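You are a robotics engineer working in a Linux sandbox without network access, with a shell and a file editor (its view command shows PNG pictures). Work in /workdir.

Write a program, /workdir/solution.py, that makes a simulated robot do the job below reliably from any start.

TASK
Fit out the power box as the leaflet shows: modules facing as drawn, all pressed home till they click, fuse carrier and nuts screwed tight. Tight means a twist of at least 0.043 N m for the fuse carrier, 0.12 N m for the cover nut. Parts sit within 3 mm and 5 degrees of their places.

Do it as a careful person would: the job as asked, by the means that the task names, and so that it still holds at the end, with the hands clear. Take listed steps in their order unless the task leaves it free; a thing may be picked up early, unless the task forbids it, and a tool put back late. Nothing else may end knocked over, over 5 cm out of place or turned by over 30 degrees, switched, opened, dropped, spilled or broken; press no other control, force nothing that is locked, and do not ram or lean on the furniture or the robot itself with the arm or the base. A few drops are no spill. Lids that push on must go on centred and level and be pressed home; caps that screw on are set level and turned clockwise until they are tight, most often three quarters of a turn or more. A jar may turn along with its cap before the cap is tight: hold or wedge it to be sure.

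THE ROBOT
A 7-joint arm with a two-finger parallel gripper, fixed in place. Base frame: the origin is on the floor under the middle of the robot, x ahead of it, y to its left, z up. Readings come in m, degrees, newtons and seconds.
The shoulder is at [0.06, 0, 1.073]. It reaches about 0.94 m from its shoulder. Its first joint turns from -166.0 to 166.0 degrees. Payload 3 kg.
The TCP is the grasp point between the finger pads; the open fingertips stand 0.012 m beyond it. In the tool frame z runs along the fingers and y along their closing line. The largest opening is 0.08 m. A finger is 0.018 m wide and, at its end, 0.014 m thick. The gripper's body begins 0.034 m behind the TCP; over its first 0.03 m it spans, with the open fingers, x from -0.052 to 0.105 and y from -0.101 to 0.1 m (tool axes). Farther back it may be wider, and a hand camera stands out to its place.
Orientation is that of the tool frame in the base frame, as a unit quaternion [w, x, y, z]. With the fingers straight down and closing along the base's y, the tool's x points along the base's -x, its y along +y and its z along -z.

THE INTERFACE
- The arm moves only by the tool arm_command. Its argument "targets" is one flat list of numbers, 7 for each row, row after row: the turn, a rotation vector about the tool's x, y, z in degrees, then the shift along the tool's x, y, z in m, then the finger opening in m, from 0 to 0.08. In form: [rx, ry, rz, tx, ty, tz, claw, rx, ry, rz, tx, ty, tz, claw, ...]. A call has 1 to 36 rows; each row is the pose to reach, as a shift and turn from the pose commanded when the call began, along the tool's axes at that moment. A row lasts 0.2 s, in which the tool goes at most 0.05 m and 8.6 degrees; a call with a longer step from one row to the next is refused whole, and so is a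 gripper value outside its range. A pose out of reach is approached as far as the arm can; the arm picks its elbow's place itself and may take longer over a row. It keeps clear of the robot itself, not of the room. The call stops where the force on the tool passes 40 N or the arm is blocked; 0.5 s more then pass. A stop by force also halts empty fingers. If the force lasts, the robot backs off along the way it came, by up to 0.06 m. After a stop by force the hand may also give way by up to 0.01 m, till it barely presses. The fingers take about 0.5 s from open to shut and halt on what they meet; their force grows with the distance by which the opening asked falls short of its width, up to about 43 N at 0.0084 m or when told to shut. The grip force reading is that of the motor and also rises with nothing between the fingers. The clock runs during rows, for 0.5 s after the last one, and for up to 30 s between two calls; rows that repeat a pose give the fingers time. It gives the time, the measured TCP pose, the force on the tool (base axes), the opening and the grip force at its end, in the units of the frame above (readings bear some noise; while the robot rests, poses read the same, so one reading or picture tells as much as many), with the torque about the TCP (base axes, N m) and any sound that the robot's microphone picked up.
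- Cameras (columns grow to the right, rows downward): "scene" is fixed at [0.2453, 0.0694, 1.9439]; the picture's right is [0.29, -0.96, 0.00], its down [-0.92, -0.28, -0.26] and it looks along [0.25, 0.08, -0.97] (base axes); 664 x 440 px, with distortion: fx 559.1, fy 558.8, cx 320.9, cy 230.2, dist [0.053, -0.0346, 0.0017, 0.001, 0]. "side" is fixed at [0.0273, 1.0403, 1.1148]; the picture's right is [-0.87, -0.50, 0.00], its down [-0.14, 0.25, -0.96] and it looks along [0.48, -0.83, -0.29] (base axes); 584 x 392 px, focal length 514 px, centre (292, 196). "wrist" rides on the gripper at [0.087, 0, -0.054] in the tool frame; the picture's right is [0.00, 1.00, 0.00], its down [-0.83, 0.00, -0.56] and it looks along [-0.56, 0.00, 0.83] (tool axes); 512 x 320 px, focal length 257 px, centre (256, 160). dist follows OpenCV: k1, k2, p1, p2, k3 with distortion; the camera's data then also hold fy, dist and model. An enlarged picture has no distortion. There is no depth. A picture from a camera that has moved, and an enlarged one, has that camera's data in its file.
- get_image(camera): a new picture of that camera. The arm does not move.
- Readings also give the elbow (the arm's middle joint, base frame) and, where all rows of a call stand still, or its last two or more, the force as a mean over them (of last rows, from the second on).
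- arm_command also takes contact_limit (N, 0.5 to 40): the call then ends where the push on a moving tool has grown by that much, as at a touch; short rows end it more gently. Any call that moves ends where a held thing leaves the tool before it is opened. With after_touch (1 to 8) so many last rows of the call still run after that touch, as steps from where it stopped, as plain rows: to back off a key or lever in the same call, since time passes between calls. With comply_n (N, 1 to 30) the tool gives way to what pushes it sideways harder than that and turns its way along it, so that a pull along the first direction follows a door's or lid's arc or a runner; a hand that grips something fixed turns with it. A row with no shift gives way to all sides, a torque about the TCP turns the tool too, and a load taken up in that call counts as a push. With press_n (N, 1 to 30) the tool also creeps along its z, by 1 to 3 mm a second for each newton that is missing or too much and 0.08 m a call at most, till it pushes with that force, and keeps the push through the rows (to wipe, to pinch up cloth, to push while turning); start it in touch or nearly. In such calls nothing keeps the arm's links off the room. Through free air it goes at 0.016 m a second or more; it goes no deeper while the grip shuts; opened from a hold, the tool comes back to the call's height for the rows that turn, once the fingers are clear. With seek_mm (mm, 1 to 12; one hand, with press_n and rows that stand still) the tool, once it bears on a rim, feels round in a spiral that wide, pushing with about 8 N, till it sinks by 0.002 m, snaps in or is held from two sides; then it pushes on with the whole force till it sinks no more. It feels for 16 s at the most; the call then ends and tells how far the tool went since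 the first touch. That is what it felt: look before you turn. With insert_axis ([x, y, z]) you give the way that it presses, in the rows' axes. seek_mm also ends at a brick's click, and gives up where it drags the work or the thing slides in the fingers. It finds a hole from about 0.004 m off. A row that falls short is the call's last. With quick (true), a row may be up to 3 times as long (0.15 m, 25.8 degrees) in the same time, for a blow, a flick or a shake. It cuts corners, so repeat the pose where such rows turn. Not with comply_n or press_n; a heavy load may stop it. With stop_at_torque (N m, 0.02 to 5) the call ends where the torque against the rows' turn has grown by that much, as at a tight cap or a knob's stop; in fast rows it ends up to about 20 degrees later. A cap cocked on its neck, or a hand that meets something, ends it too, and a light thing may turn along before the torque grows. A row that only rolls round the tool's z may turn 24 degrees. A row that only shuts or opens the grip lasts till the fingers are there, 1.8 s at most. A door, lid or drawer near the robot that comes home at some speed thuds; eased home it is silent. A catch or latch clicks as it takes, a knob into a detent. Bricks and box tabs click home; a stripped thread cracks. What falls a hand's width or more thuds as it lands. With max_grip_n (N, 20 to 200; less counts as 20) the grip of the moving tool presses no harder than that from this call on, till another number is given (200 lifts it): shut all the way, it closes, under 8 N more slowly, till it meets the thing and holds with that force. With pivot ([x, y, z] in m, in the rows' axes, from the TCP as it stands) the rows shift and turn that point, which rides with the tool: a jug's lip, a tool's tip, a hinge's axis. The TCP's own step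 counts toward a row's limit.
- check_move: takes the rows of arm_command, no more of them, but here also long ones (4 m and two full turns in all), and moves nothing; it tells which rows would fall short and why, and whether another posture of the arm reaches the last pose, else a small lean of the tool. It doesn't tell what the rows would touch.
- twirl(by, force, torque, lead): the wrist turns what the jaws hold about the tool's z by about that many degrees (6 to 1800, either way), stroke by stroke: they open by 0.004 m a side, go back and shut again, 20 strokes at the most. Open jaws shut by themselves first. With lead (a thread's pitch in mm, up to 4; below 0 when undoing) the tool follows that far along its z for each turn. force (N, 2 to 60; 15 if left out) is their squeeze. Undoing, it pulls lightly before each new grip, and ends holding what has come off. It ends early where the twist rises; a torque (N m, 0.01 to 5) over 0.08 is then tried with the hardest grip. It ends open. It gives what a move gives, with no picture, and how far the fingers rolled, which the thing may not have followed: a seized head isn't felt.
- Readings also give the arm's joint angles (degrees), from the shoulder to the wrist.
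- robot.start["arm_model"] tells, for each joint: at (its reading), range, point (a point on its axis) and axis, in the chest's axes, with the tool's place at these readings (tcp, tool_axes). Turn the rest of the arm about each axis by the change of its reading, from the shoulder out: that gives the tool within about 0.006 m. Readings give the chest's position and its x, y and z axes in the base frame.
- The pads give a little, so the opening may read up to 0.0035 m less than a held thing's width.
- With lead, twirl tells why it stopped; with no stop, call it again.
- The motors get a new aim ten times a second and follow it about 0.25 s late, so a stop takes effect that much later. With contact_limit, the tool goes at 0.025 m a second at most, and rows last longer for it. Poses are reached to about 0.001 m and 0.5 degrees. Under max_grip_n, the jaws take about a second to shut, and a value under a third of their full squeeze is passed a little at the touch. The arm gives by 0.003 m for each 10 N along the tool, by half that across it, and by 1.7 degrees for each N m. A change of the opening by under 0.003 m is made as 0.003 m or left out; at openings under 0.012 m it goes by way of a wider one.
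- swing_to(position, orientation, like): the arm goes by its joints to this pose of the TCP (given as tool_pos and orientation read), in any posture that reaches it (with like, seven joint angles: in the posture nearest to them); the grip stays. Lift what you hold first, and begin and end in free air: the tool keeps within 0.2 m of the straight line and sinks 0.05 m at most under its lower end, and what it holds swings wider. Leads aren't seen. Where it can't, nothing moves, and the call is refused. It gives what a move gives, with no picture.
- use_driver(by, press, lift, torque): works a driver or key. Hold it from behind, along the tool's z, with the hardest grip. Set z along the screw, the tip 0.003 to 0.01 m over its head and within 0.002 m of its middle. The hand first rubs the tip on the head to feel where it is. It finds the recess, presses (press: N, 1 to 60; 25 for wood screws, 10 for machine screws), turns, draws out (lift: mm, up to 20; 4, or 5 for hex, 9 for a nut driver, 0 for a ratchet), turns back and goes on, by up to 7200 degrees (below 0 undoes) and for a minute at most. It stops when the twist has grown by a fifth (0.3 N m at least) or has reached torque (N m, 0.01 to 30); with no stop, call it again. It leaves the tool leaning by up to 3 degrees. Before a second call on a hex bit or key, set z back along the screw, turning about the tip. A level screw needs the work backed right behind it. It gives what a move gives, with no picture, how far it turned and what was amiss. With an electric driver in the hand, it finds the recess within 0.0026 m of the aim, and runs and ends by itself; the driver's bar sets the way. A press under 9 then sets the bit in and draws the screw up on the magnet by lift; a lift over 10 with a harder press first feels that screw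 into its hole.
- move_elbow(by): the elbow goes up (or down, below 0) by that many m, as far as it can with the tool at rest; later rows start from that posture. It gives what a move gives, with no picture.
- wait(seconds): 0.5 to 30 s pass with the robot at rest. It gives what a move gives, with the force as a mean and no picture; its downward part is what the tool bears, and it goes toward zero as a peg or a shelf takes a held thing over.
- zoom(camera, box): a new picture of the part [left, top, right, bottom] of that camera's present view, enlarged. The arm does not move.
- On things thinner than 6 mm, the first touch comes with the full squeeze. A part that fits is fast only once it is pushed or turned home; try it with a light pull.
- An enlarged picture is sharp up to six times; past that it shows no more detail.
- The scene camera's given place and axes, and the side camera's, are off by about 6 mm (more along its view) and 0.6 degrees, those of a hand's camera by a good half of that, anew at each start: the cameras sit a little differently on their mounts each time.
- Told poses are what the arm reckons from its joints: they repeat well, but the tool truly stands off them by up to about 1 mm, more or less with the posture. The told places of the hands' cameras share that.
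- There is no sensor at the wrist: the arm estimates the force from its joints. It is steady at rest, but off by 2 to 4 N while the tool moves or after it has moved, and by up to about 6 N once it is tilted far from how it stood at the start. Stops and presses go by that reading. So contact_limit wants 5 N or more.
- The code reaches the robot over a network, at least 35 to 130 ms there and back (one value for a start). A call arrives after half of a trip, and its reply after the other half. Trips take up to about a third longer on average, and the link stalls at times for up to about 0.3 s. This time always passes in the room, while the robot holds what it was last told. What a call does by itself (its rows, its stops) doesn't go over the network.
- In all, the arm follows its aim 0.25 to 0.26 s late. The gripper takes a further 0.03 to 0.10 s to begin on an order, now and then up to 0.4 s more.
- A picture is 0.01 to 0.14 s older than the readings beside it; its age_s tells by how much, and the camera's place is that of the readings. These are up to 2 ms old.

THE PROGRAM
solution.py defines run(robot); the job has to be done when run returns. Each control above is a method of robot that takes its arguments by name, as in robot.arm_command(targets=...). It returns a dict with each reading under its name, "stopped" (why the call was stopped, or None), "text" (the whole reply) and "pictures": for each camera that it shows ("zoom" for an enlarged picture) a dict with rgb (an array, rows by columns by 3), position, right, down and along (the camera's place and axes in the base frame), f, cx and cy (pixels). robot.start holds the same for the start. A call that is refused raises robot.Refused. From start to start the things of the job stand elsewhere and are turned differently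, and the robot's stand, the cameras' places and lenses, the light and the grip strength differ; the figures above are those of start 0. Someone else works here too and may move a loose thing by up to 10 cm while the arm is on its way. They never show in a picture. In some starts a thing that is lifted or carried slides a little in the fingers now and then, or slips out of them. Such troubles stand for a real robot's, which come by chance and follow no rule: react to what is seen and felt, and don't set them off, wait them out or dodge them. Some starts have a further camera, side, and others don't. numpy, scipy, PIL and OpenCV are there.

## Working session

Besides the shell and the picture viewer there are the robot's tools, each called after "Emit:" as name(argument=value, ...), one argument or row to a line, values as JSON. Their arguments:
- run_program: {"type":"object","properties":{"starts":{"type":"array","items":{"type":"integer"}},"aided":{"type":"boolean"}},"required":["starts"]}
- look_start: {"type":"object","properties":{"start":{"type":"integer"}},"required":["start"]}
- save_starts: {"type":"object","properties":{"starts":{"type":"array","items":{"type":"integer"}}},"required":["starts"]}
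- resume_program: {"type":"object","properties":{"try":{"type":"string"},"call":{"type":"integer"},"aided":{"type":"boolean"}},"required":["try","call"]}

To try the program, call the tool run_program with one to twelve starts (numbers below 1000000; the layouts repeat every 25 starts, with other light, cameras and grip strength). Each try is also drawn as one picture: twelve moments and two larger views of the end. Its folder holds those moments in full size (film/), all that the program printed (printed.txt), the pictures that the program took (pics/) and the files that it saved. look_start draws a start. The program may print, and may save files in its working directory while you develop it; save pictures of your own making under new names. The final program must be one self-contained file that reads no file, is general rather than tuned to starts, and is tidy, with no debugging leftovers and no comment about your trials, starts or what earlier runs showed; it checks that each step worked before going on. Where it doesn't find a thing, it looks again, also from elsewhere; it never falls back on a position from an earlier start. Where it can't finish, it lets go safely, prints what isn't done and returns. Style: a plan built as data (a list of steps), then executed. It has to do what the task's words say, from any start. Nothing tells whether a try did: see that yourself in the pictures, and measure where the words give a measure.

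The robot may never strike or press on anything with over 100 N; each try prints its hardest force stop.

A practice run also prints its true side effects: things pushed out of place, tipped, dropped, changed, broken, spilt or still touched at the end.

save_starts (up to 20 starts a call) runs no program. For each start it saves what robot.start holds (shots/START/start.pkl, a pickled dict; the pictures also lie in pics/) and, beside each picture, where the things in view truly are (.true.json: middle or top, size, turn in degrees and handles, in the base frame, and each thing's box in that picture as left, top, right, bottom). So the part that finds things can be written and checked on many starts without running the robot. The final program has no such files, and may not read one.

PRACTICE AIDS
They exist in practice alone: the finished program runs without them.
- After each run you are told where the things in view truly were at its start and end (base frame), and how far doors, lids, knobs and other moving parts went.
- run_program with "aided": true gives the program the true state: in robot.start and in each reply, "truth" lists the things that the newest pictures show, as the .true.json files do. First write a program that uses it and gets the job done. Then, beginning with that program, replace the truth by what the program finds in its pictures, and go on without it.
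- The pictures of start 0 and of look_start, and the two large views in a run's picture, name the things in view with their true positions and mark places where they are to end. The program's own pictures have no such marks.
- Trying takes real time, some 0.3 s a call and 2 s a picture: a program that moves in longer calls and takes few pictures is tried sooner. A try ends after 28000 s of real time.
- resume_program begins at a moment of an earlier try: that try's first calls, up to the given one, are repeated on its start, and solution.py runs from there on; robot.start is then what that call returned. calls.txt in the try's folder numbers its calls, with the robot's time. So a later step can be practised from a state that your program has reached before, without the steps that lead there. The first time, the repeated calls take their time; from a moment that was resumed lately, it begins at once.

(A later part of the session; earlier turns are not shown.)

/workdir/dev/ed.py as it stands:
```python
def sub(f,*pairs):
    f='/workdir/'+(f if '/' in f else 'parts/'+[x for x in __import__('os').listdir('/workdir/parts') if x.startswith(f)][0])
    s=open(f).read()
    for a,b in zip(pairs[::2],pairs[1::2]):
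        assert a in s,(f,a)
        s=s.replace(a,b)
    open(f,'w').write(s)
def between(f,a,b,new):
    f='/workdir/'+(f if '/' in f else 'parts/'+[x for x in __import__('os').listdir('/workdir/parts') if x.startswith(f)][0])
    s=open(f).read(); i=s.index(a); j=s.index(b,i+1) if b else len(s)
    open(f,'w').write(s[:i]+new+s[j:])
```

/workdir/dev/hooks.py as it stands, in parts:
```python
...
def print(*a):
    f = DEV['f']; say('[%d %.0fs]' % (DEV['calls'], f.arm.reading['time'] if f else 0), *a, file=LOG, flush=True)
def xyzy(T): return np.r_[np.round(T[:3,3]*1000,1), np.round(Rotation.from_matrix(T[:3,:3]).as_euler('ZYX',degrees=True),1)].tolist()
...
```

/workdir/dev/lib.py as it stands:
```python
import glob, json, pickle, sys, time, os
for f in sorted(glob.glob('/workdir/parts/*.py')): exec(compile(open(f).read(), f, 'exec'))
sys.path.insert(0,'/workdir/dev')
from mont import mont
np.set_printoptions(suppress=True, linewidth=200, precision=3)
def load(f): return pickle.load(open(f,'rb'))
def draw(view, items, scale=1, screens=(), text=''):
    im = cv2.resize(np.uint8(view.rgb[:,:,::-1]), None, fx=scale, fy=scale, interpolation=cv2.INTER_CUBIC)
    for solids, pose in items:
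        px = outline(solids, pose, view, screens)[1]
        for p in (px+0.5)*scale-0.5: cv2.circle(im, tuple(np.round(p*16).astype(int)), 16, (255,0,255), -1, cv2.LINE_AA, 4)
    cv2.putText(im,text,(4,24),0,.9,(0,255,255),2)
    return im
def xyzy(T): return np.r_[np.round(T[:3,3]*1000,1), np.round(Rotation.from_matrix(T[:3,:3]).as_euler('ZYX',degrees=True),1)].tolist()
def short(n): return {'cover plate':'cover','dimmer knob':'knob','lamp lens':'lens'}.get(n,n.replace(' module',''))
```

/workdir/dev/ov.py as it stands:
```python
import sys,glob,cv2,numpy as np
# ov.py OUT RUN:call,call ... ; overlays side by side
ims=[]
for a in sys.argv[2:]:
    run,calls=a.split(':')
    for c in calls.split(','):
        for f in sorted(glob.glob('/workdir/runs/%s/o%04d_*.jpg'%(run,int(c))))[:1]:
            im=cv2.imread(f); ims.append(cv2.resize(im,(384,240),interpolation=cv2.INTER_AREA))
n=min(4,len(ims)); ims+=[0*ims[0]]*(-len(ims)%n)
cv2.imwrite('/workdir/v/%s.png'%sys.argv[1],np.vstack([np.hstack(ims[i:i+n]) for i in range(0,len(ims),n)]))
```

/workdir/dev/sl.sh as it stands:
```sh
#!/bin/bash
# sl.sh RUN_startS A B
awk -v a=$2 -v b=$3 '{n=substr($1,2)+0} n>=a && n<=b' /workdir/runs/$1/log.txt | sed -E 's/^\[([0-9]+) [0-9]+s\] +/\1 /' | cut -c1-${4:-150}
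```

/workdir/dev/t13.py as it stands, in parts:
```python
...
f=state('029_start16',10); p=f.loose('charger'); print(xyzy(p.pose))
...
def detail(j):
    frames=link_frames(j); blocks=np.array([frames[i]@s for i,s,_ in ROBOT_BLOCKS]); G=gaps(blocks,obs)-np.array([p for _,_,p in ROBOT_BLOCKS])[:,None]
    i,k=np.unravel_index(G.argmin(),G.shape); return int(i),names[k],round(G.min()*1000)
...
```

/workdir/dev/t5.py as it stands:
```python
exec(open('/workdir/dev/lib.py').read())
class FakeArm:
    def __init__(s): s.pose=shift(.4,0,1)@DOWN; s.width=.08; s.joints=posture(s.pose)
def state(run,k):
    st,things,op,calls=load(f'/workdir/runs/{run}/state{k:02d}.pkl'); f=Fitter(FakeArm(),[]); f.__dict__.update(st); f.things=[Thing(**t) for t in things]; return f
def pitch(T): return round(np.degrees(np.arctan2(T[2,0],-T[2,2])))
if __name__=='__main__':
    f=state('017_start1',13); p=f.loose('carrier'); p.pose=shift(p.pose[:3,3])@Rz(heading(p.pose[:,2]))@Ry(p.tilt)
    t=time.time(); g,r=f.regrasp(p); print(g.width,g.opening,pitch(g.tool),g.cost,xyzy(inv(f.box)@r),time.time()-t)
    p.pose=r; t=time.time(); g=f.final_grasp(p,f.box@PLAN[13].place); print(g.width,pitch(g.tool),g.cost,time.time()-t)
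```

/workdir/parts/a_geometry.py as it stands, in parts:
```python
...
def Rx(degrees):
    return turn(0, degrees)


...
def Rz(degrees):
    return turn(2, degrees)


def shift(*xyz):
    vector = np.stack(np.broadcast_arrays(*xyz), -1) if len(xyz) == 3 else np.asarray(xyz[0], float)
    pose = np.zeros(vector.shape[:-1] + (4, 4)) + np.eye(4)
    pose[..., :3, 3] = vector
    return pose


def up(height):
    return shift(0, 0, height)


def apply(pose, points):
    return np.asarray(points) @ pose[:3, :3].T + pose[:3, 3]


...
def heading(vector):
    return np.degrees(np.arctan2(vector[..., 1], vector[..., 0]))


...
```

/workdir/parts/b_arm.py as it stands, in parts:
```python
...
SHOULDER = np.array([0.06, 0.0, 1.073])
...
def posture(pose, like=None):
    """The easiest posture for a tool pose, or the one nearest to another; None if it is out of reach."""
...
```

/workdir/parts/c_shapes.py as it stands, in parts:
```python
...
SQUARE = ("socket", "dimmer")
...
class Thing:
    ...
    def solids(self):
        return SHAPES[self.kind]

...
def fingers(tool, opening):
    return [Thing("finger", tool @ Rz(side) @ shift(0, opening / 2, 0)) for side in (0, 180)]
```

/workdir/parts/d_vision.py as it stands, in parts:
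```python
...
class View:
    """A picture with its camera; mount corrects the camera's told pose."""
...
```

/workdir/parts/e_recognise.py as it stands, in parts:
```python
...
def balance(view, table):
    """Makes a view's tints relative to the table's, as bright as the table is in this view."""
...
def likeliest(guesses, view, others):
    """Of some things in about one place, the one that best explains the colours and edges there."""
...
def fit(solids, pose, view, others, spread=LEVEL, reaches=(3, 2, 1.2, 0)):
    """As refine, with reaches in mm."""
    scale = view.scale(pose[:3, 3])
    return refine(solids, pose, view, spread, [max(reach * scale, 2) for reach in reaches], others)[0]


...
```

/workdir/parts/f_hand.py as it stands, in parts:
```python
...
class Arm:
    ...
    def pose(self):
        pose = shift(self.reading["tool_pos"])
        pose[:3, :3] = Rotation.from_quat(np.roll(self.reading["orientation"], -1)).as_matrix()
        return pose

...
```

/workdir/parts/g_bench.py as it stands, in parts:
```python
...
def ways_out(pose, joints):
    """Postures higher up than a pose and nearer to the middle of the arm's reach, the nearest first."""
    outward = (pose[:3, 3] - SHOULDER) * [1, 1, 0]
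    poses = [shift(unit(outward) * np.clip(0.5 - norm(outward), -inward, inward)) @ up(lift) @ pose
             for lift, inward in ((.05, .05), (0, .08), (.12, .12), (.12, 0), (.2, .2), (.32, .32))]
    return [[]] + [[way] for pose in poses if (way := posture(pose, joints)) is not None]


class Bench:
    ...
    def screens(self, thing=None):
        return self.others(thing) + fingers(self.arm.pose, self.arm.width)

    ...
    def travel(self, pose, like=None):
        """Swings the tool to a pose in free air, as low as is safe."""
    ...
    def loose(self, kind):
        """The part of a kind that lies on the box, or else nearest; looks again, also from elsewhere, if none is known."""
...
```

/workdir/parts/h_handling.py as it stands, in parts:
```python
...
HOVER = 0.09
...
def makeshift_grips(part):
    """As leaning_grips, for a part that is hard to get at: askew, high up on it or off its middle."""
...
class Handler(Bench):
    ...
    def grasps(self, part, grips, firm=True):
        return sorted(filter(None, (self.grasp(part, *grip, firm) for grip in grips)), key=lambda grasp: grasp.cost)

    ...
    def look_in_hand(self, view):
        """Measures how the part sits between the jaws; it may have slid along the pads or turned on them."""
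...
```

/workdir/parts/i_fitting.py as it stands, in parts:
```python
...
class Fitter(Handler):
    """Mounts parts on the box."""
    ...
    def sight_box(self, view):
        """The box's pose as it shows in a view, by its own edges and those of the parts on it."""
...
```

```bash
cd /workdir; dev/sl.sh 029_start19 40 135 170 | grep -v "saw \(blank\|fuse\|lamp\|data\|lens\|nut\|knob\|carrier\|rack\|cover\|switch\|main\|charger\|dimmer\)" | head -60
```

```text
43 saw socket 5191 [-460.6, 102.4, -25.5, -169.2, -0.0, -0.0] 
46 SURVEY () missing []
46 STEP 0 socket real 228
48 saw socket 5471 [-321.8, -139.6, -25.0, 41.7, 0.1, -0.1] 
50 touch short by -0.6 [ 1.3  0.6 -0.2]
52 picked socket width 44.0 of 45.0 pitch -0 cost 0.3
54 DROP socket [-69.8, 44.5, 40.5, -3.2, -0.2, 0.2]
55 socket, try 1: injected drop
55 WITHDRAW None 0.08 [-69.5, 44.4, 53.4, -3.0, -0.0, -179.8]
81 saw socket 5208 [-460.7, 102.7, -25.5, -169.2, -0.1, -0.2] 
88 saw socket 1084 [-67.1, 33.2, 7.9, 10.5, -0.0, -0.1] REJECTED
88 saw socket 1085 [-68.2, 33.1, 6.4, 10.5, -0.0, -0.1] REJECTED
88 saw socket 1084 [-67.2, 33.2, 7.9, 10.5, -0.0, -0.1] REJECTED
88 saw socket 1084 [-68.2, 33.1, 6.4, 10.4, -0.0, -0.1] REJECTED
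96 SURVEY () missing ['socket']
96 STEP 0 socket real 460
99 saw socket 5317 [-461.0, 103.4, -25.6, -169.2, 0.0, 0.1] 
101 touch short by -0.3 [-0.2 -0.1 -1.4]
103 picked socket width 44.0 of 45.0 pitch -0 cost 0.3
106 in hand [-0.3, 0.2, 13.8, -179.9, -0.2, 179.8] moved [ 0.1 -0.2  0.3] [-0.1  0.1 -0. ] gain 143
107 socket, try 2: the hand was stopped: stopped in row 3: the force on the tool changed by as much as was asked; the commanded pose now lies on the row's line, as far al
107 WITHDRAW socket 0.044 [-69.1, 38.9, 64.4, -179.9, -0.4, 179.9]
109 in hand [-0.7, -0.4, 12.7, 180.0, -0.1, -179.9] moved [-0.4  0.6 -1.1] [-0.3  0.1 -0.1] gain 144
112 touch short by 4.8 [-0.8  0.   0.2]
112 ease [-0.8  0.   0.2] [-0.8  0.   0.2] 0.0
114 set down [-325.0, -150.0, -25.0, 79.1, 0.1, -0.1] pitch 0
132 saw socket 6208 [-325.9, -151.4, -25.0, 79.5, 0.1, 0.3] 
```

```bash
cd /workdir; cat >> dev/t13.py <<'E'
print('----')
g=G[0]; end=posture(up(HOVER)@g.tool,g.above)
for a in ways_out(f.arm.pose,start)[::3]:
  for b in ways_out(up(HOVER)@g.tool,end)[3::2]:
    route=[start,*a,*b,end]
    way = np.vstack([np.linspace(a_, b_, int(abs(b_ - a_).max() / 3) + 2) for a_, b_ in zip(route, route[1:])])
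    print([detail(j)[2] for j in way])
E
OMP_NUM_THREADS=1 python dev/t13.py | sed -n '/----/,$p' | cut -c1-400
```

```text
----
[109, 114, 115, 116, 108, 99, 92, 86, 82, 79, 86, 99, 100, 104, 114, 114, 104, 94, 85, 75, 66, 56, 54, 45, 36, 27, 18, 10, 1, -2, 0, 2]
[109, 118, 124, 130, 135, 140, 140, 141, 142, 145, 149, 153, 158, 170, 185, 196, 201, 210, 210, 198, 186, 174, 162, 150, 138, 126, 114, 103, 92, 81, 69, 62, 51, 40, 29, 18, 8, -3, -1, 2]
[109, 129, 149, 169, 189, 201, 213, 213, 201, 190, 177, 164, 152, 141, 130, 120, 112, 104, 98, 93, 101, 110, 106, 108, 114, 114, 104, 94, 85, 75, 66, 56, 54, 45, 36, 27, 18, 10, 1, -2, 0, 2]
[109, 129, 149, 169, 189, 201, 213, 213, 208, 204, 198, 193, 188, 184, 180, 177, 175, 174, 174, 174, 176, 180, 193, 204, 205, 210, 210, 198, 186, 174, 162, 150, 138, 126, 114, 103, 92, 81, 69, 62, 51, 40, 29, 18, 8, -3, -1, 2]
[109, 130, 148, 164, 170, 176, 184, 193, 202, 213, 225, 237, 251, 265, 280, 296, 313, 313, 296, 279, 263, 246, 240, 228, 215, 202, 188, 175, 163, 150, 139, 127, 118, 113, 114, 119, 112, 112, 114, 114, 104, 94, 85, 75, 66, 56, 54, 45, 36, 27, 18, 10, 1, -2, 0, 2]
[109, 130, 148, 164, 170, 176, 184, 193, 202, 213, 225, 237, 251, 265, 280, 296, 313, 313, 301, 288, 277, 265, 261, 255, 247, 239, 231, 223, 216, 209, 203, 197, 193, 196, 206, 209, 210, 210, 198, 186, 174, 162, 150, 138, 126, 114, 103, 92, 81, 69, 62, 51, 40, 29, 18, 8, -3, -1, 2]
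```

```bash
cd /workdir; cat > /tmp/e.py <<'E'
exec(open('/workdir/dev/ed.py').read())
between('g_','def ways_out','class Bench','''def ways_out(pose, joints):
    """No posture, or one that is higher up than a pose, nearer to the middle of the arm's reach or off to one side."""
    outward = (pose[:3, 3] - SHOULDER) * [1, 1, 0]
    ahead, lack = Rz(heading(outward)), 0.5 - norm(outward)
    poses = [shift(apply(ahead, [np.clip(lack, -inward, inward), aside, lift])) @ pose for lift, inward, aside in
             ((.05, .05, 0), (0, .08, 0), (.12, .12, 0), (.12, 0, 0), (.2, .2, 0), (.32, .32, 0), (.08, .1, .07), (.08, .1, -.07))]
    return [[]] + [[way] for pose in poses if (way := posture(pose, joints)) is not None]


''')
E
python /tmp/e.py; cat > dev/t14.py <<'E'
exec(open('/workdir/dev/t5.py').read().split("if __name__")[0])
f=state('029_start16',10); p=f.loose('charger'); print(xyzy(p.pose))
f.arm.pose=f.box@shift(.0122,-.0394,.0999)@Rx(180); f.arm.joints=posture(f.arm.pose); f.arm.width=.052
f.arm.swing=lambda j: print('swing',j.round())
G=f.grasps(p,makeshift_grips(p),firm=False)
for g in G[:4]:
    t=time.time()
    try: f.travel(up(HOVER)@g.tool,g.above)
    except Trouble as e: print(e)
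    print(time.time()-t)
E
OMP_NUM_THREADS=1 python dev/t14.py
```

```text
[860.7, 380.3, 750.2, 162.6, -80.9, -0.2]
swing [  52.   42.  -23.   92.  -39.   22. -100.]
swing [  36.   69.  -16.   55.  -28.   27. -115.]
0.25577497482299805
swing [ 50.  40. -20.  93. -44.  23. -97.]
swing [  35.   67.  -14.   57.  -33.   27. -112.]
0.2502155303955078
swing [ 55.  43. -28.  93. -61.  21. -78.]
swing [ 38.  69. -20.  58. -48.  22. -94.]
0.43039369583129883
swing [ 55.  42. -27.  94. -63.  22. -76.]
swing [ 39.  67. -21.  60. -49.  21. -92.]
0.3973672389984131
```

```bash
cd /workdir; dev/sl.sh 029_start21 660 900 150 | grep -v "saw \(lens\|nut\|knob\|rack\|cover\)" | head -70
```

```text
660 touch short by 14.3 [0.1 1.1 0. ]
661 press 15  [ 1.1  1.2 -8.3] [ 0.  -2.4  9.6]
662 > arm_command  | snap
662 press 22  [-0.2 -0.2 -3.6] [-2.5 -5.3 21.2]
664 ease [-2.5 -5.3 21.2] [ 0.6 -2.1  8.9] 0.0
666 box seen [0.5, 0.8, -0.1, -0.1, -0.0, -0.0]
666 CONFIRM data 6993 (np.True_, np.True_) [ 0.4  0.8 -0.1] [ 0.1 -0.  -0.3]
666 STEP 13 carrier real 1660
669 saw carrier 614 [242.2, -215.5, -37.8, -146.7, 89.8, -73.9] 
671 touch short by -0.1 [ 1.1 -0.4  0.2]
673 picked carrier width 14.6 of 16.0 pitch -35 cost 1.3
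676 DROP carrier [-79.4, -39.0, 40.5, 14.9, -0.1, 0.0]
677 > arm_command  | pop
677 carrier, try 1: injected drop
677 WITHDRAW None 0.0794 [-88.5, -41.4, 50.1, 15.3, -55.2, 180.0]
693 saw carrier 252 [-70.2, -56.9, -4.7, 45.1, 0.2, -179.8] REJECTED
693 saw carrier 106 [-78.5, -35.8, 8.3, -172.1, 89.8, -76.4] REJECTED
693 saw carrier 250 [-70.2, -56.8, -4.7, 45.1, 0.2, -179.8] REJECTED
693 saw carrier 0 [-45.5, 22.2, 16.2, -173.4, 89.8, 14.2] REJECTED
701 SURVEY () missing ['carrier']
701 STEP 13 carrier real 1757
714 saw carrier -125 [122.7, 82.1, -37.5, -171.9, 89.8, 6.5] REJECTED
721 saw carrier 216 [-67.3, -55.9, 2.8, 45.1, 0.2, -179.9] REJECTED
730 SURVEY () missing ['carrier']
753 saw carrier 108 [-79.4, -35.4, 8.3, -173.4, 89.8, -78.6] REJECTED
753 saw carrier 16 [-64.1, -41.3, 16.2, -173.0, 89.8, -7.5] REJECTED
753 saw carrier 0 [-46.8, 21.4, 16.2, -173.5, 89.8, 14.5] REJECTED
761 SURVEY () missing ['carrier']
777 saw carrier 53 [-73.6, -38.9, 8.3, -172.0, 89.8, -76.1] REJECTED
777 saw carrier 120 [-79.6, -35.5, 8.3, -173.7, 89.8, -78.5] REJECTED
777 saw carrier 195 [-67.3, -55.3, 2.8, 45.1, 0.1, -179.8] REJECTED
777 saw carrier 0 [-45.4, 22.0, 16.2, -173.1, 89.8, 14.6] REJECTED
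786 SURVEY () missing ['carrier']
786 carrier, try 2: the carrier is not to be found
786 WITHDRAW None 0.0794 [259.0, -138.7, 221.1, -177.0, -0.2, 179.8]
801 saw carrier -147 [122.7, 42.5, -37.5, -173.1, 89.8, 7.3] REJECTED
808 saw carrier 113 [-78.1, -35.8, 8.3, -175.0, 89.8, -77.2] REJECTED
808 saw carrier 0 [-143.0, 60.1, 2.5, -173.3, 89.8, 2.6] REJECTED
808 saw carrier 231 [-66.9, -55.7, -0.2, 45.1, 0.2, -179.8] REJECTED
808 saw carrier 0 [-46.1, 22.1, 16.2, -173.7, 89.8, 14.9] REJECTED
813 saw carrier 0 [396.7, 110.3, -58.0, -173.7, 89.8, 130.7] REJECTED
817 SURVEY () missing ['carrier']
817 STEP 13 carrier real 2071
835 saw carrier 0 [-37.1, -58.0, -36.8, -173.2, 89.8, -178.3] REJECTED
841 saw carrier 279 [-67.1, -56.8, 1.3, 45.1, 0.2, -179.8] REJECTED
841 saw carrier 0 [-126.0, 53.3, 35.4, -173.4, 89.8, -9.4] REJECTED
841 saw carrier 0 [-71.3, -44.3, -12.7, -172.9, 89.8, -7.2] REJECTED
841 saw carrier 0 [-46.7, 21.9, 16.2, -174.0, 89.8, 14.1] REJECTED
849 SURVEY () missing ['carrier']
864 saw carrier 0 [-124.5, 52.5, 36.9, -173.3, 89.8, -9.1] REJECTED
864 saw carrier 275 [-67.1, -56.2, 1.3, 45.1, 0.2, -179.9] REJECTED
864 saw carrier 0 [-45.6, 22.1, 16.2, -173.7, 89.8, 14.1] REJECTED
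869 saw carrier 0 [396.1, 110.8, -58.0, -171.7, 89.8, 130.4] REJECTED
873 SURVEY () missing ['carrier']
883 saw carrier 130 [123.2, 9.0, -37.4, -172.6, 89.8, 8.1] REJECTED
884 saw carrier 303 [123.1, -9.2, -37.4, -172.4, 89.8, 7.7] REJECTED
892 saw carrier 298 [-67.2, -54.4, 3.1, 45.1, -1.6, -177.8] REJECTED
900 SURVEY () missing ['carrier']
900 carrier, try 3: the carrier is not to be found
900 WITHDRAW None 0.0794 [257.8, -138.8, 221.1, -176.7, 0.1, 179.8]
```

```bash
cd /workdir; grep -n "pop" runs/0{24,26,27,28,29}_*/log.txt | cut -c1-160; for s in 21 20 13; do grep -E "DROP carrier" -A3 runs/029_start$s/log.txt | cut -c1-120; done; python - <<'E'
import pickle,cv2,glob,numpy as np
ims=[]
for s,after in ((21,677),(20,715),(13,712)):
    fs=[f for f in sorted(glob.glob(f'/workdir/runs/029_start{s}/p[0-9]*.pkl')) if int(f[-8:-4])>after]
    n=0
    for f in fs:
        d=pickle.load(open(f,'rb'))
        z=d['position'][2]
        if z<1.15 and d['f']>300:
            im=d['rgb'][:,:,::-1].copy(); im=cv2.resize(im,(768,480)); cv2.putText(im,f'{s} {f[-8:-4]}',(4,24),0,.9,(0,255,255),2); ims.append(im); n+=1
            if n==2: break
cv2.imwrite('/workdir/v/a.png',np.vstack([np.hstack(ims[i:i+2]) for i in range(0,6,2)]))
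E
```

```text
runs/024_start3/log.txt:428:[693 1181s]      > arm_command  | pop
runs/024_start9/log.txt:569:[921 1502s]      > arm_command  | pop
runs/029_start21/log.txt:429:[677 1178s]      > arm_command  | pop
runs/029_start24/log.txt:624:[963 1946s]      > arm_command  | pop
[676 1177s] DROP carrier [-79.4, -39.0, 40.5, 14.9, -0.1, 0.0]
[677 1178s]      > arm_command  | pop
[677 1178s] carrier, try 1: injected drop
[677 1178s]   WITHDRAW None 0.0794 [-88.5, -41.4, 50.1, 15.3, -55.2, 180.0]
[714 1259s] DROP carrier [-31.7, -8.2, 53.9, 4.0, -0.4, -0.1]
[715 1261s] carrier, try 1: injected drop
[715 1261s]   WITHDRAW None 0.0798 [-41.2, -8.8, 62.9, 4.4, -65.5, 179.0]
[719 1266s]    saw cover 37028 [392.7, 157.4, -45.0, 149.1, -0.1, 0.0] 
[711 1256s] DROP carrier [-75.3, -34.1, 54.4, -53.8, 0.2, -0.1]
[712 1257s] carrier, try 1: injected drop
[712 1257s]   WITHDRAW None 0.08 [-81.0, -26.5, 65.0, 126.4, 44.5, -179.9]
[717 1265s]    saw cover 33591 [352.3, 92.1, -45.0, 166.6, 0.0, 0.1] 
```

View /workdir/v/a.png

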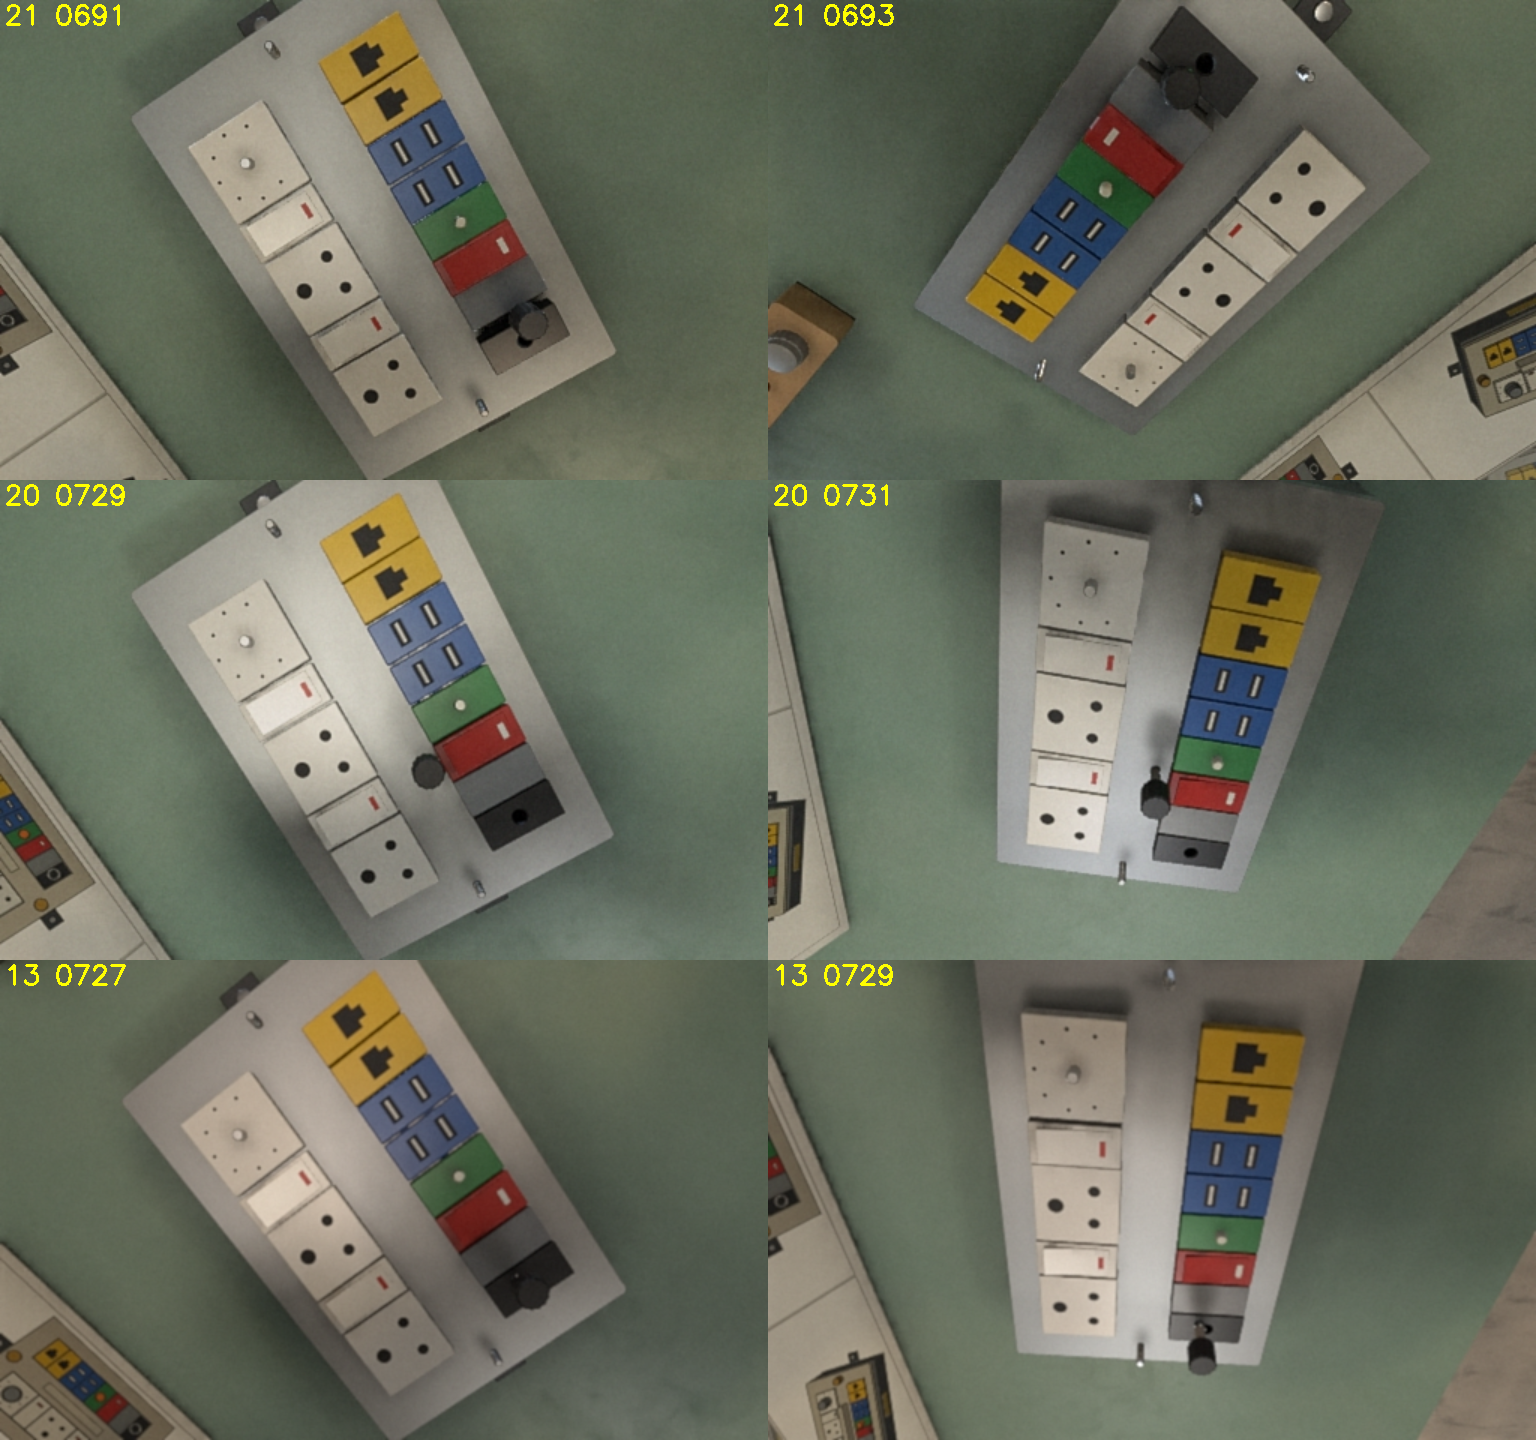

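```bash
cd /workdir; dev/sl.sh 029_start22 440 625 150 | grep -v "saw \(lens\|nut\|knob\|rack\|cover\|carrier\)" | grep -v "box seen\|ease" | head -90
```

```text
440 in hand [-1.5, -0.3, 13.4, 179.9, -0.3, -179.9] moved [-1.2  0.4  0. ] [ 0.1 -0.1  0. ] gain 151
442 in hand [-0.9, -0.6, 13.5, 179.8, 0.3, -179.9] moved [0.6 0.3 0.2] [ 0.   0.6 -0.1] gain 131
445 in hand [-1.0, -0.6, 13.4, 179.8, 0.2, 179.9] moved [-0.1  0.  -0.1] [ 0.1 -0.1 -0. ] gain 125
448 in hand [-0.5, -0.5, 13.2, 179.9, 0.5, -180.0] moved [ 0.5 -0.1 -0.2] [-0.1  0.3  0.1] gain 118
450 touch short by 6.8 [-0.4 -0.4 -0.5]
451 > arm_command  | snap
451 press 15  [ 0.1  0.2 -5.5] [-2.  2.  9.]
454 CONFIRM charger 5803 (np.True_, np.True_) [ 0.7 -0.2  0.3] [-0.1  0.1  0. ]
454 STEP 10 charger real 1242
456 saw charger 6681 [-402.8, -125.9, -34.0, -71.4, 80.6, 0.5] 
458 touch short by 0.6 [1.5 0.2 1. ]
460 picked charger width 45.0 of 45.0 pitch -25 cost 1.1
464 touch short by 4.4 [-0.6 -1.5  0.9]
466 set down [-350.0, -100.0, -25.0, 36.3, 0.0, -0.0] pitch 56
467 saw charger 4938 [-350.0, -100.1, -25.0, -143.6, -0.0, 0.0] 
469 saw charger 6473 [-350.4, -100.3, -25.0, -143.6, -0.3, 0.0] 
471 touch short by 1.0 [ 0.  -0.7  0.2]
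473 picked charger width 44.1 of 45.0 pitch -0 cost 0.3
475 in hand [-1.2, -0.8, 14.5, -180.0, -0.3, -180.0] moved [-1.   0.8  0.3] [-0.2  0.1  0. ] gain 154
477 in hand [-0.4, -0.4, 14.5, 179.9, 0.4, -179.8] moved [ 0.8 -0.4 -0.1] [-0.1  0.6 -0.1] gain 137
480 in hand [-0.5, -0.2, 14.5, 179.9, 0.4, -179.8] moved [-0.1 -0.3  0.1] [ 0.   0.1 -0.1] gain 145
483 in hand [0.0, -0.2, 14.2, 179.9, -0.2, -179.9] moved [ 0.5  0.  -0.4] [ 0.1 -0.6  0. ] gain 125
485 touch short by 13.5 [ 1.1 -0.7  0.1]
486 press 15  [ 0.2  0.2 -6.9] [ 2.2  3.  16.5]
487 > arm_command  | snap
487 press 22  [-0.3 -0.3 -5.7] [ 1.2  3.3 19.5]
492 CONFIRM charger 5438 (np.True_, np.True_) [ 0.6 -0.1 -0.2] [-0.2 -0.1  0.2]
492 STEP 11 data real 1313
495 saw data 7300 [-289.5, 36.6, -34.1, 149.2, -80.7, 0.1] 
497 touch short by 0.1 [ 1.5 -1.4  0.8]
499 picked data width 45.0 of 45.0 pitch -25 cost 0.9
503 touch short by 3.6 [ 0.4 -0.6  0.9]
505 set down [-300.0, 0.0, -25.0, 54.6, 0.0, -0.0] pitch 56
506 saw data 6901 [-300.6, 0.3, -25.0, 54.6, 0.0, -0.0] 
508 saw data 7307 [-300.3, 0.3, -25.0, 54.3, -0.3, -0.1] 
510 touch short by -0.6 [ 0.1 -0.6  0.4]
512 picked data width 44.1 of 45.0 pitch -0 cost 0.2
514 DROP data [42.1, -18.1, 40.0, -13.9, 0.0, 0.2]
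515 data, try 1: injected drop
515 WITHDRAW None 0.08 [41.6, -17.7, 52.7, 166.1, -0.7, 179.5]
527 saw data 5082 [-199.8, 105.6, -34.2, 133.0, 80.9, -0.4] 
533 saw data 5591 [49.4, 1.0, 20.0, -13.3, -0.0, -0.0] 
533 saw data 5058 [50.0, 2.8, 12.5, -13.4, -0.0, -0.0] REJECTED
533 SURVEY () missing []
533 STEP 11 data real 1411
535 saw data 4224 [52.3, 14.9, 14.0, 168.5, -0.0, 0.0] 
537 touch short by -0.3 [0.1 0.7 0.5]
539 picked data width 21.0 of 22.0 pitch -0 cost 2.2
542 touch short by -0.4 [-0.5 -0.4  0.1]
544 set down [-250.0, -75.0, -25.0, -127.4, -0.0, 0.0] pitch -1
545 saw data 1183 [-246.4, -78.2, -25.0, 52.2, 0.0, 0.0] 
547 saw data 5779 [-233.8, -88.1, -25.0, -128.5, -0.2, -0.0] 
549 touch short by 0.8 [-0.8 -0.5  1.1]
551 picked data width 44.1 of 45.0 pitch -0 cost 0.4
554 in hand [-0.6, -0.3, 15.0, 179.7, -0.6, 179.6] moved [-0.8  0.3  0.4] [ 0.4 -0.1 -0.4] gain 102
556 in hand [0.1, -0.4, 14.4, 179.7, 0.7, 179.7] moved [ 0.8  0.1 -0.6] [-0.1  1.4 -0. ] gain 83
559 in hand [0.1, -0.5, 14.1, 179.5, 0.7, 179.7] moved [ 0.   0.1 -0.3] [ 0.   0.  -0.1] gain 96
562 in hand [-0.6, -0.4, 14.5, 179.5, -0.2, 179.7] moved [-0.7 -0.   0.4] [-0.  -0.9 -0. ] gain 93
565 in hand [-0.9, -0.4, 14.9, 179.5, -0.6, 179.7] moved [-0.3 -0.   0.4] [-0.1 -0.4 -0. ] gain 87
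567 touch short by 6.2 [ 0.  -0.3 -1.6]
568 > arm_command  | snap
568 press 15  [ 0.1  0.  -5.5] [-0.5  0.5 10.3]
572 CONFIRM data 5857 (np.True_, np.True_) [ 1.   0.6 -0.7] [-0.2 -0.1  0.2]
572 STEP 12 data real 1514
574 saw data 3470 [-199.5, 106.5, -34.2, 134.0, 81.1, 0.2] 
576 touch short by -0.1 [-0.1  0.5  2.1]
578 picked data width 44.2 of 45.0 pitch 45 cost 1.0
581 touch short by 5.1 [-0.5 -2.9  1.9]
583 set down [-250.0, 100.0, -25.0, -164.2, -0.0, 0.0] pitch -36
584 saw data 6756 [-251.5, 100.3, -25.0, 16.0, 0.1, 0.0] 
586 saw data 4932 [-251.3, 100.3, -25.0, 15.8, 0.1, -0.0] 
588 touch short by -0.4 [0.1 0.  1.3]
590 picked data width 44.1 of 45.0 pitch -0 cost 0.2
592 in hand [2.0, 0.3, 13.8, 0.0, -0.4, 179.6] moved [-1.   0.2  0.6] [ 0.2 -0.1 -0.2] gain 115
594 in hand [1.9, 0.6, 13.8, -0.0, 0.0, 179.6] moved [ 0.1  0.3 -0. ] [-0.   0.5 -0. ] gain 125
597 in hand [1.1, 0.4, 13.2, -0.0, 0.8, 179.6] moved [ 0.8 -0.2 -0.6] [0.  0.7 0. ] gain 116
600 in hand [1.0, 0.4, 12.9, -0.1, 0.8, 179.6] moved [ 0.1  0.  -0.3] [-0.1  0.1 -0. ] gain 109
603 in hand [1.7, 0.4, 13.9, -0.0, 0.1, 179.5] moved [-0.7  0.   0.9] [ 0.1 -0.7  0. ] gain 110
605 touch short by 12.9 [-1.   0.5 -1. ]
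606 press 15  [ 0.1  0.1 -7.7] [-2.7  4.7 14. ]
607 > arm_command  | snap
607 press 22  [ 0.   0.1 -3.7] [-2.5  4.4 15.9]
611 CONFIRM data 6030 (np.True_, np.True_) [-0.5 -0.2 -0.5] [ 0.   0.5 -0.1]
611 STEP 13 carrier real 1580
616 touch short by -0.3 [-0.2 -1.1 -0.1]
618 picked carrier width 14.7 of 16.0 pitch 35 cost 1.7
623 DROP carrier [-48.1, -18.8, 54.9, 48.5, 0.2, -0.1]
624 carrier, try 1: injected drop
624 WITHDRAW None 0.0796 [-54.5, -25.9, 64.0, -130.8, 54.6, -179.6]
```

```bash
cd /workdir; python dev/ov.py a 029_start22:535,545,547,554,565,572,586,611
```

```text
(no output)
```

View /workdir/v/a.png

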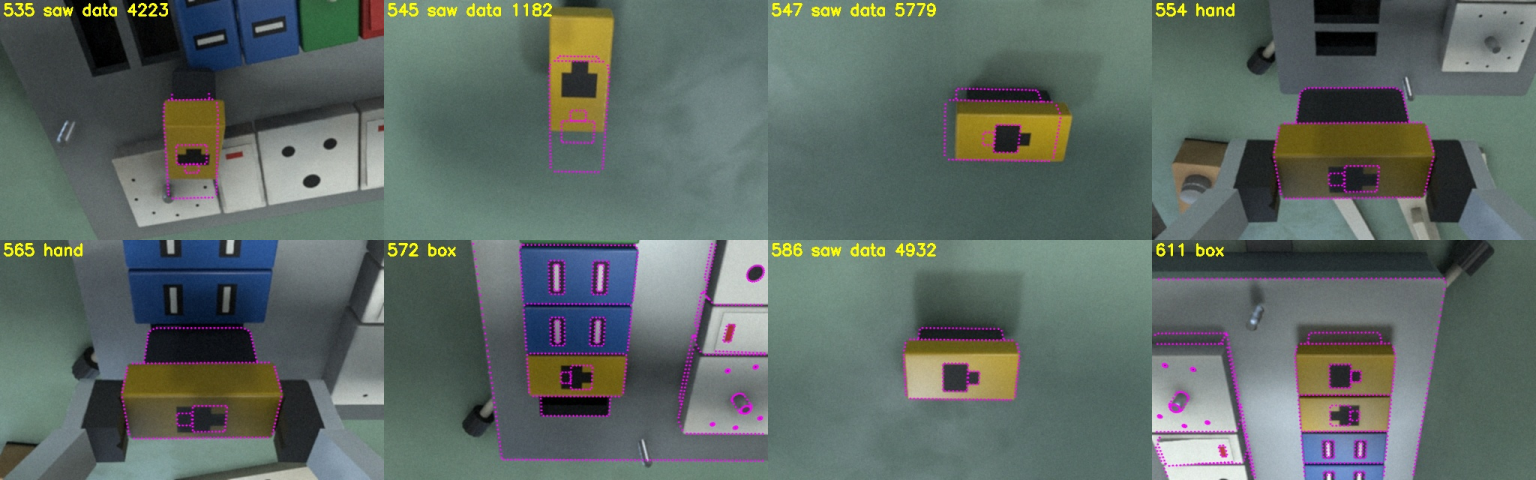

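```bash
cd /workdir; cat > dev/t15.py <<'E'
exec(open('/workdir/dev/t5.py').read().split("if __name__")[0])
import re
def at(run,n):
    d=load(f'/workdir/runs/{run}/p{n:04d}.pkl'); f=Fitter(FakeArm(),[]); f.arm.pose=d['tool']; f.arm.width=d['width']; f.mount,f.tint,f.box=d['mount'],d['tint'],d['box']
    f.things=[Thing(k,p,mounted=m) for k,p,m in d['things']]; f.held=d['held'] and Thing(*d['held']); return f,balance(View(d,f.mount),f.tint)
if __name__=='__main__':
  out={}
  for run in sys.argv[1:]:
    L=open(f'/workdir/runs/{run}/log.txt').read().split('\n'); first=False
    for l in L:
        m=re.match(r'\[(\d+) ',l)
        if not m: continue
        n=int(m.group(1))
        if 'picked' in l: first=True
        if 'in hand' in l and first:
            first=False; f,v=at(run,n); k=f.held.kind
            if k in ('socket','dimmer','switch','main switch','data'):
                f.look_in_hand(v); g=[Thing(k,f.arm.pose@f.held.pose@Rz(a)) for a in range(0,360,90 if k in SQUARE else 180)]
                likeliest(g,v,fingers(f.arm.pose,f.arm.width)); out.setdefault(('hand',k),[]).append(round(g[0].likelihood-max(t.likelihood for t in g[1:])))
        if ' CONFIRM' in l:
            f,v=at(run,n); p=f.things[-1]; k=p.kind
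            if k in ('socket','dimmer','switch','main switch','data'):
                pose=f.sight_box(v)@inv(f.box)@p.pose; o=f.screens(p); pose=fit(p.solids[:2],pose,v,o,(.002,.002,.002,.03,.03,.03),(2,1.2,0))
                g=[Thing(k,pose@Rz(a)) for a in range(0,360,90 if k in SQUARE else 180)]
                likeliest(g,v,o); out.setdefault(('done',k),[]).append(round(g[0].likelihood-max(t.likelihood for t in g[1:])))
  for k in sorted(out): print(k,sorted(out[k]))
E
ls runs/024_start3/p0*.pkl | wc -l; OMP_NUM_THREADS=1 python dev/t15.py $(ls runs | grep ^029) > /tmp/o1 2>&1 & OMP_NUM_THREADS=1 python dev/t15.py $(ls runs | grep ^024) > /tmp/o2 2>&1; wait; cat /tmp/o1 /tmp/o2; df -h /workdir | tail -1
```

```text
223
('done', 'data') [-387, 376, 383, 392, 400, 404, 418, 419, 429, 450, 452, 459]
('done', 'dimmer') [873, 896, 912, 912, 913, 915, 922]
('done', 'main switch') [292, 366, 379, 389, 401, 426, 442]
('done', 'socket') [1114, 1178, 1190, 1191, 1196, 1212, 1215, 1218, 1237, 1238, 1248, 1277, 1313, 1325]
('done', 'switch') [289, 322, 343, 345, 345, 351, 358, 361, 373, 377, 387, 387, 392, 424]
('hand', 'data') [-290, 279, 280, 286, 310, 318, 322, 323, 326, 331, 339, 341]
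('hand', 'dimmer') [460, 471, 509, 520, 530, 532, 546]
('hand', 'main switch') [479, 586, 590, 601, 612, 635, 654]
('hand', 'socket') [716, 730, 737, 737, 745, 747, 751, 766, 767, 779, 781, 791, 792, 799, 811, 825, 829, 877, 890]
('hand', 'switch') [400, 415, 424, 440, 448, 468, 475, 490, 516, 524, 528, 533, 552, 555]
('done', 'data') [374, 383, 390, 397, 400, 405, 411, 419, 421, 423, 431, 436, 438, 440, 442, 443, 446, 473]
('done', 'dimmer') [868, 885, 895, 902, 903, 910, 912, 919, 928, 935]
('done', 'main switch') [324, 337, 349, 363, 384, 384, 397, 413, 428, 452]
('done', 'socket') [1079, 1100, 1157, 1184, 1195, 1199, 1203, 1231, 1240, 1256, 1278, 1280, 1288, 1289, 1300, 1311, 1313, 1316, 1319, 1325]
('done', 'switch') [298, 342, 345, 345, 348, 351, 353, 355, 362, 365, 380, 382, 383, 384, 384, 388, 391, 414, 421, 431]
('hand', 'data') [0, 0, 0, 260, 274, 275, 279, 283, 285, 293, 300, 301, 309, 311, 318, 324, 327, 330, 332, 334, 361]
('hand', 'dimmer') [454, 480, 487, 494, 499, 513, 524, 526, 534, 569]
('hand', 'main switch') [517, 523, 552, 601, 618, 622, 645, 660, 686, 720]
('hand', 'socket') [712, 714, 731, 739, 757, 758, 793, 794, 803, 807, 809, 809, 811, 815, 821, 827, 829, 838, 842, 852]
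('hand', 'switch') [417, 426, 438, 443, 446, 466, 485, 490, 494, 499, 499, 505, 512, 515, 521, 523, 525, 526, 546, 547]
/dev/vda        252G   16G   66G  20% /
```

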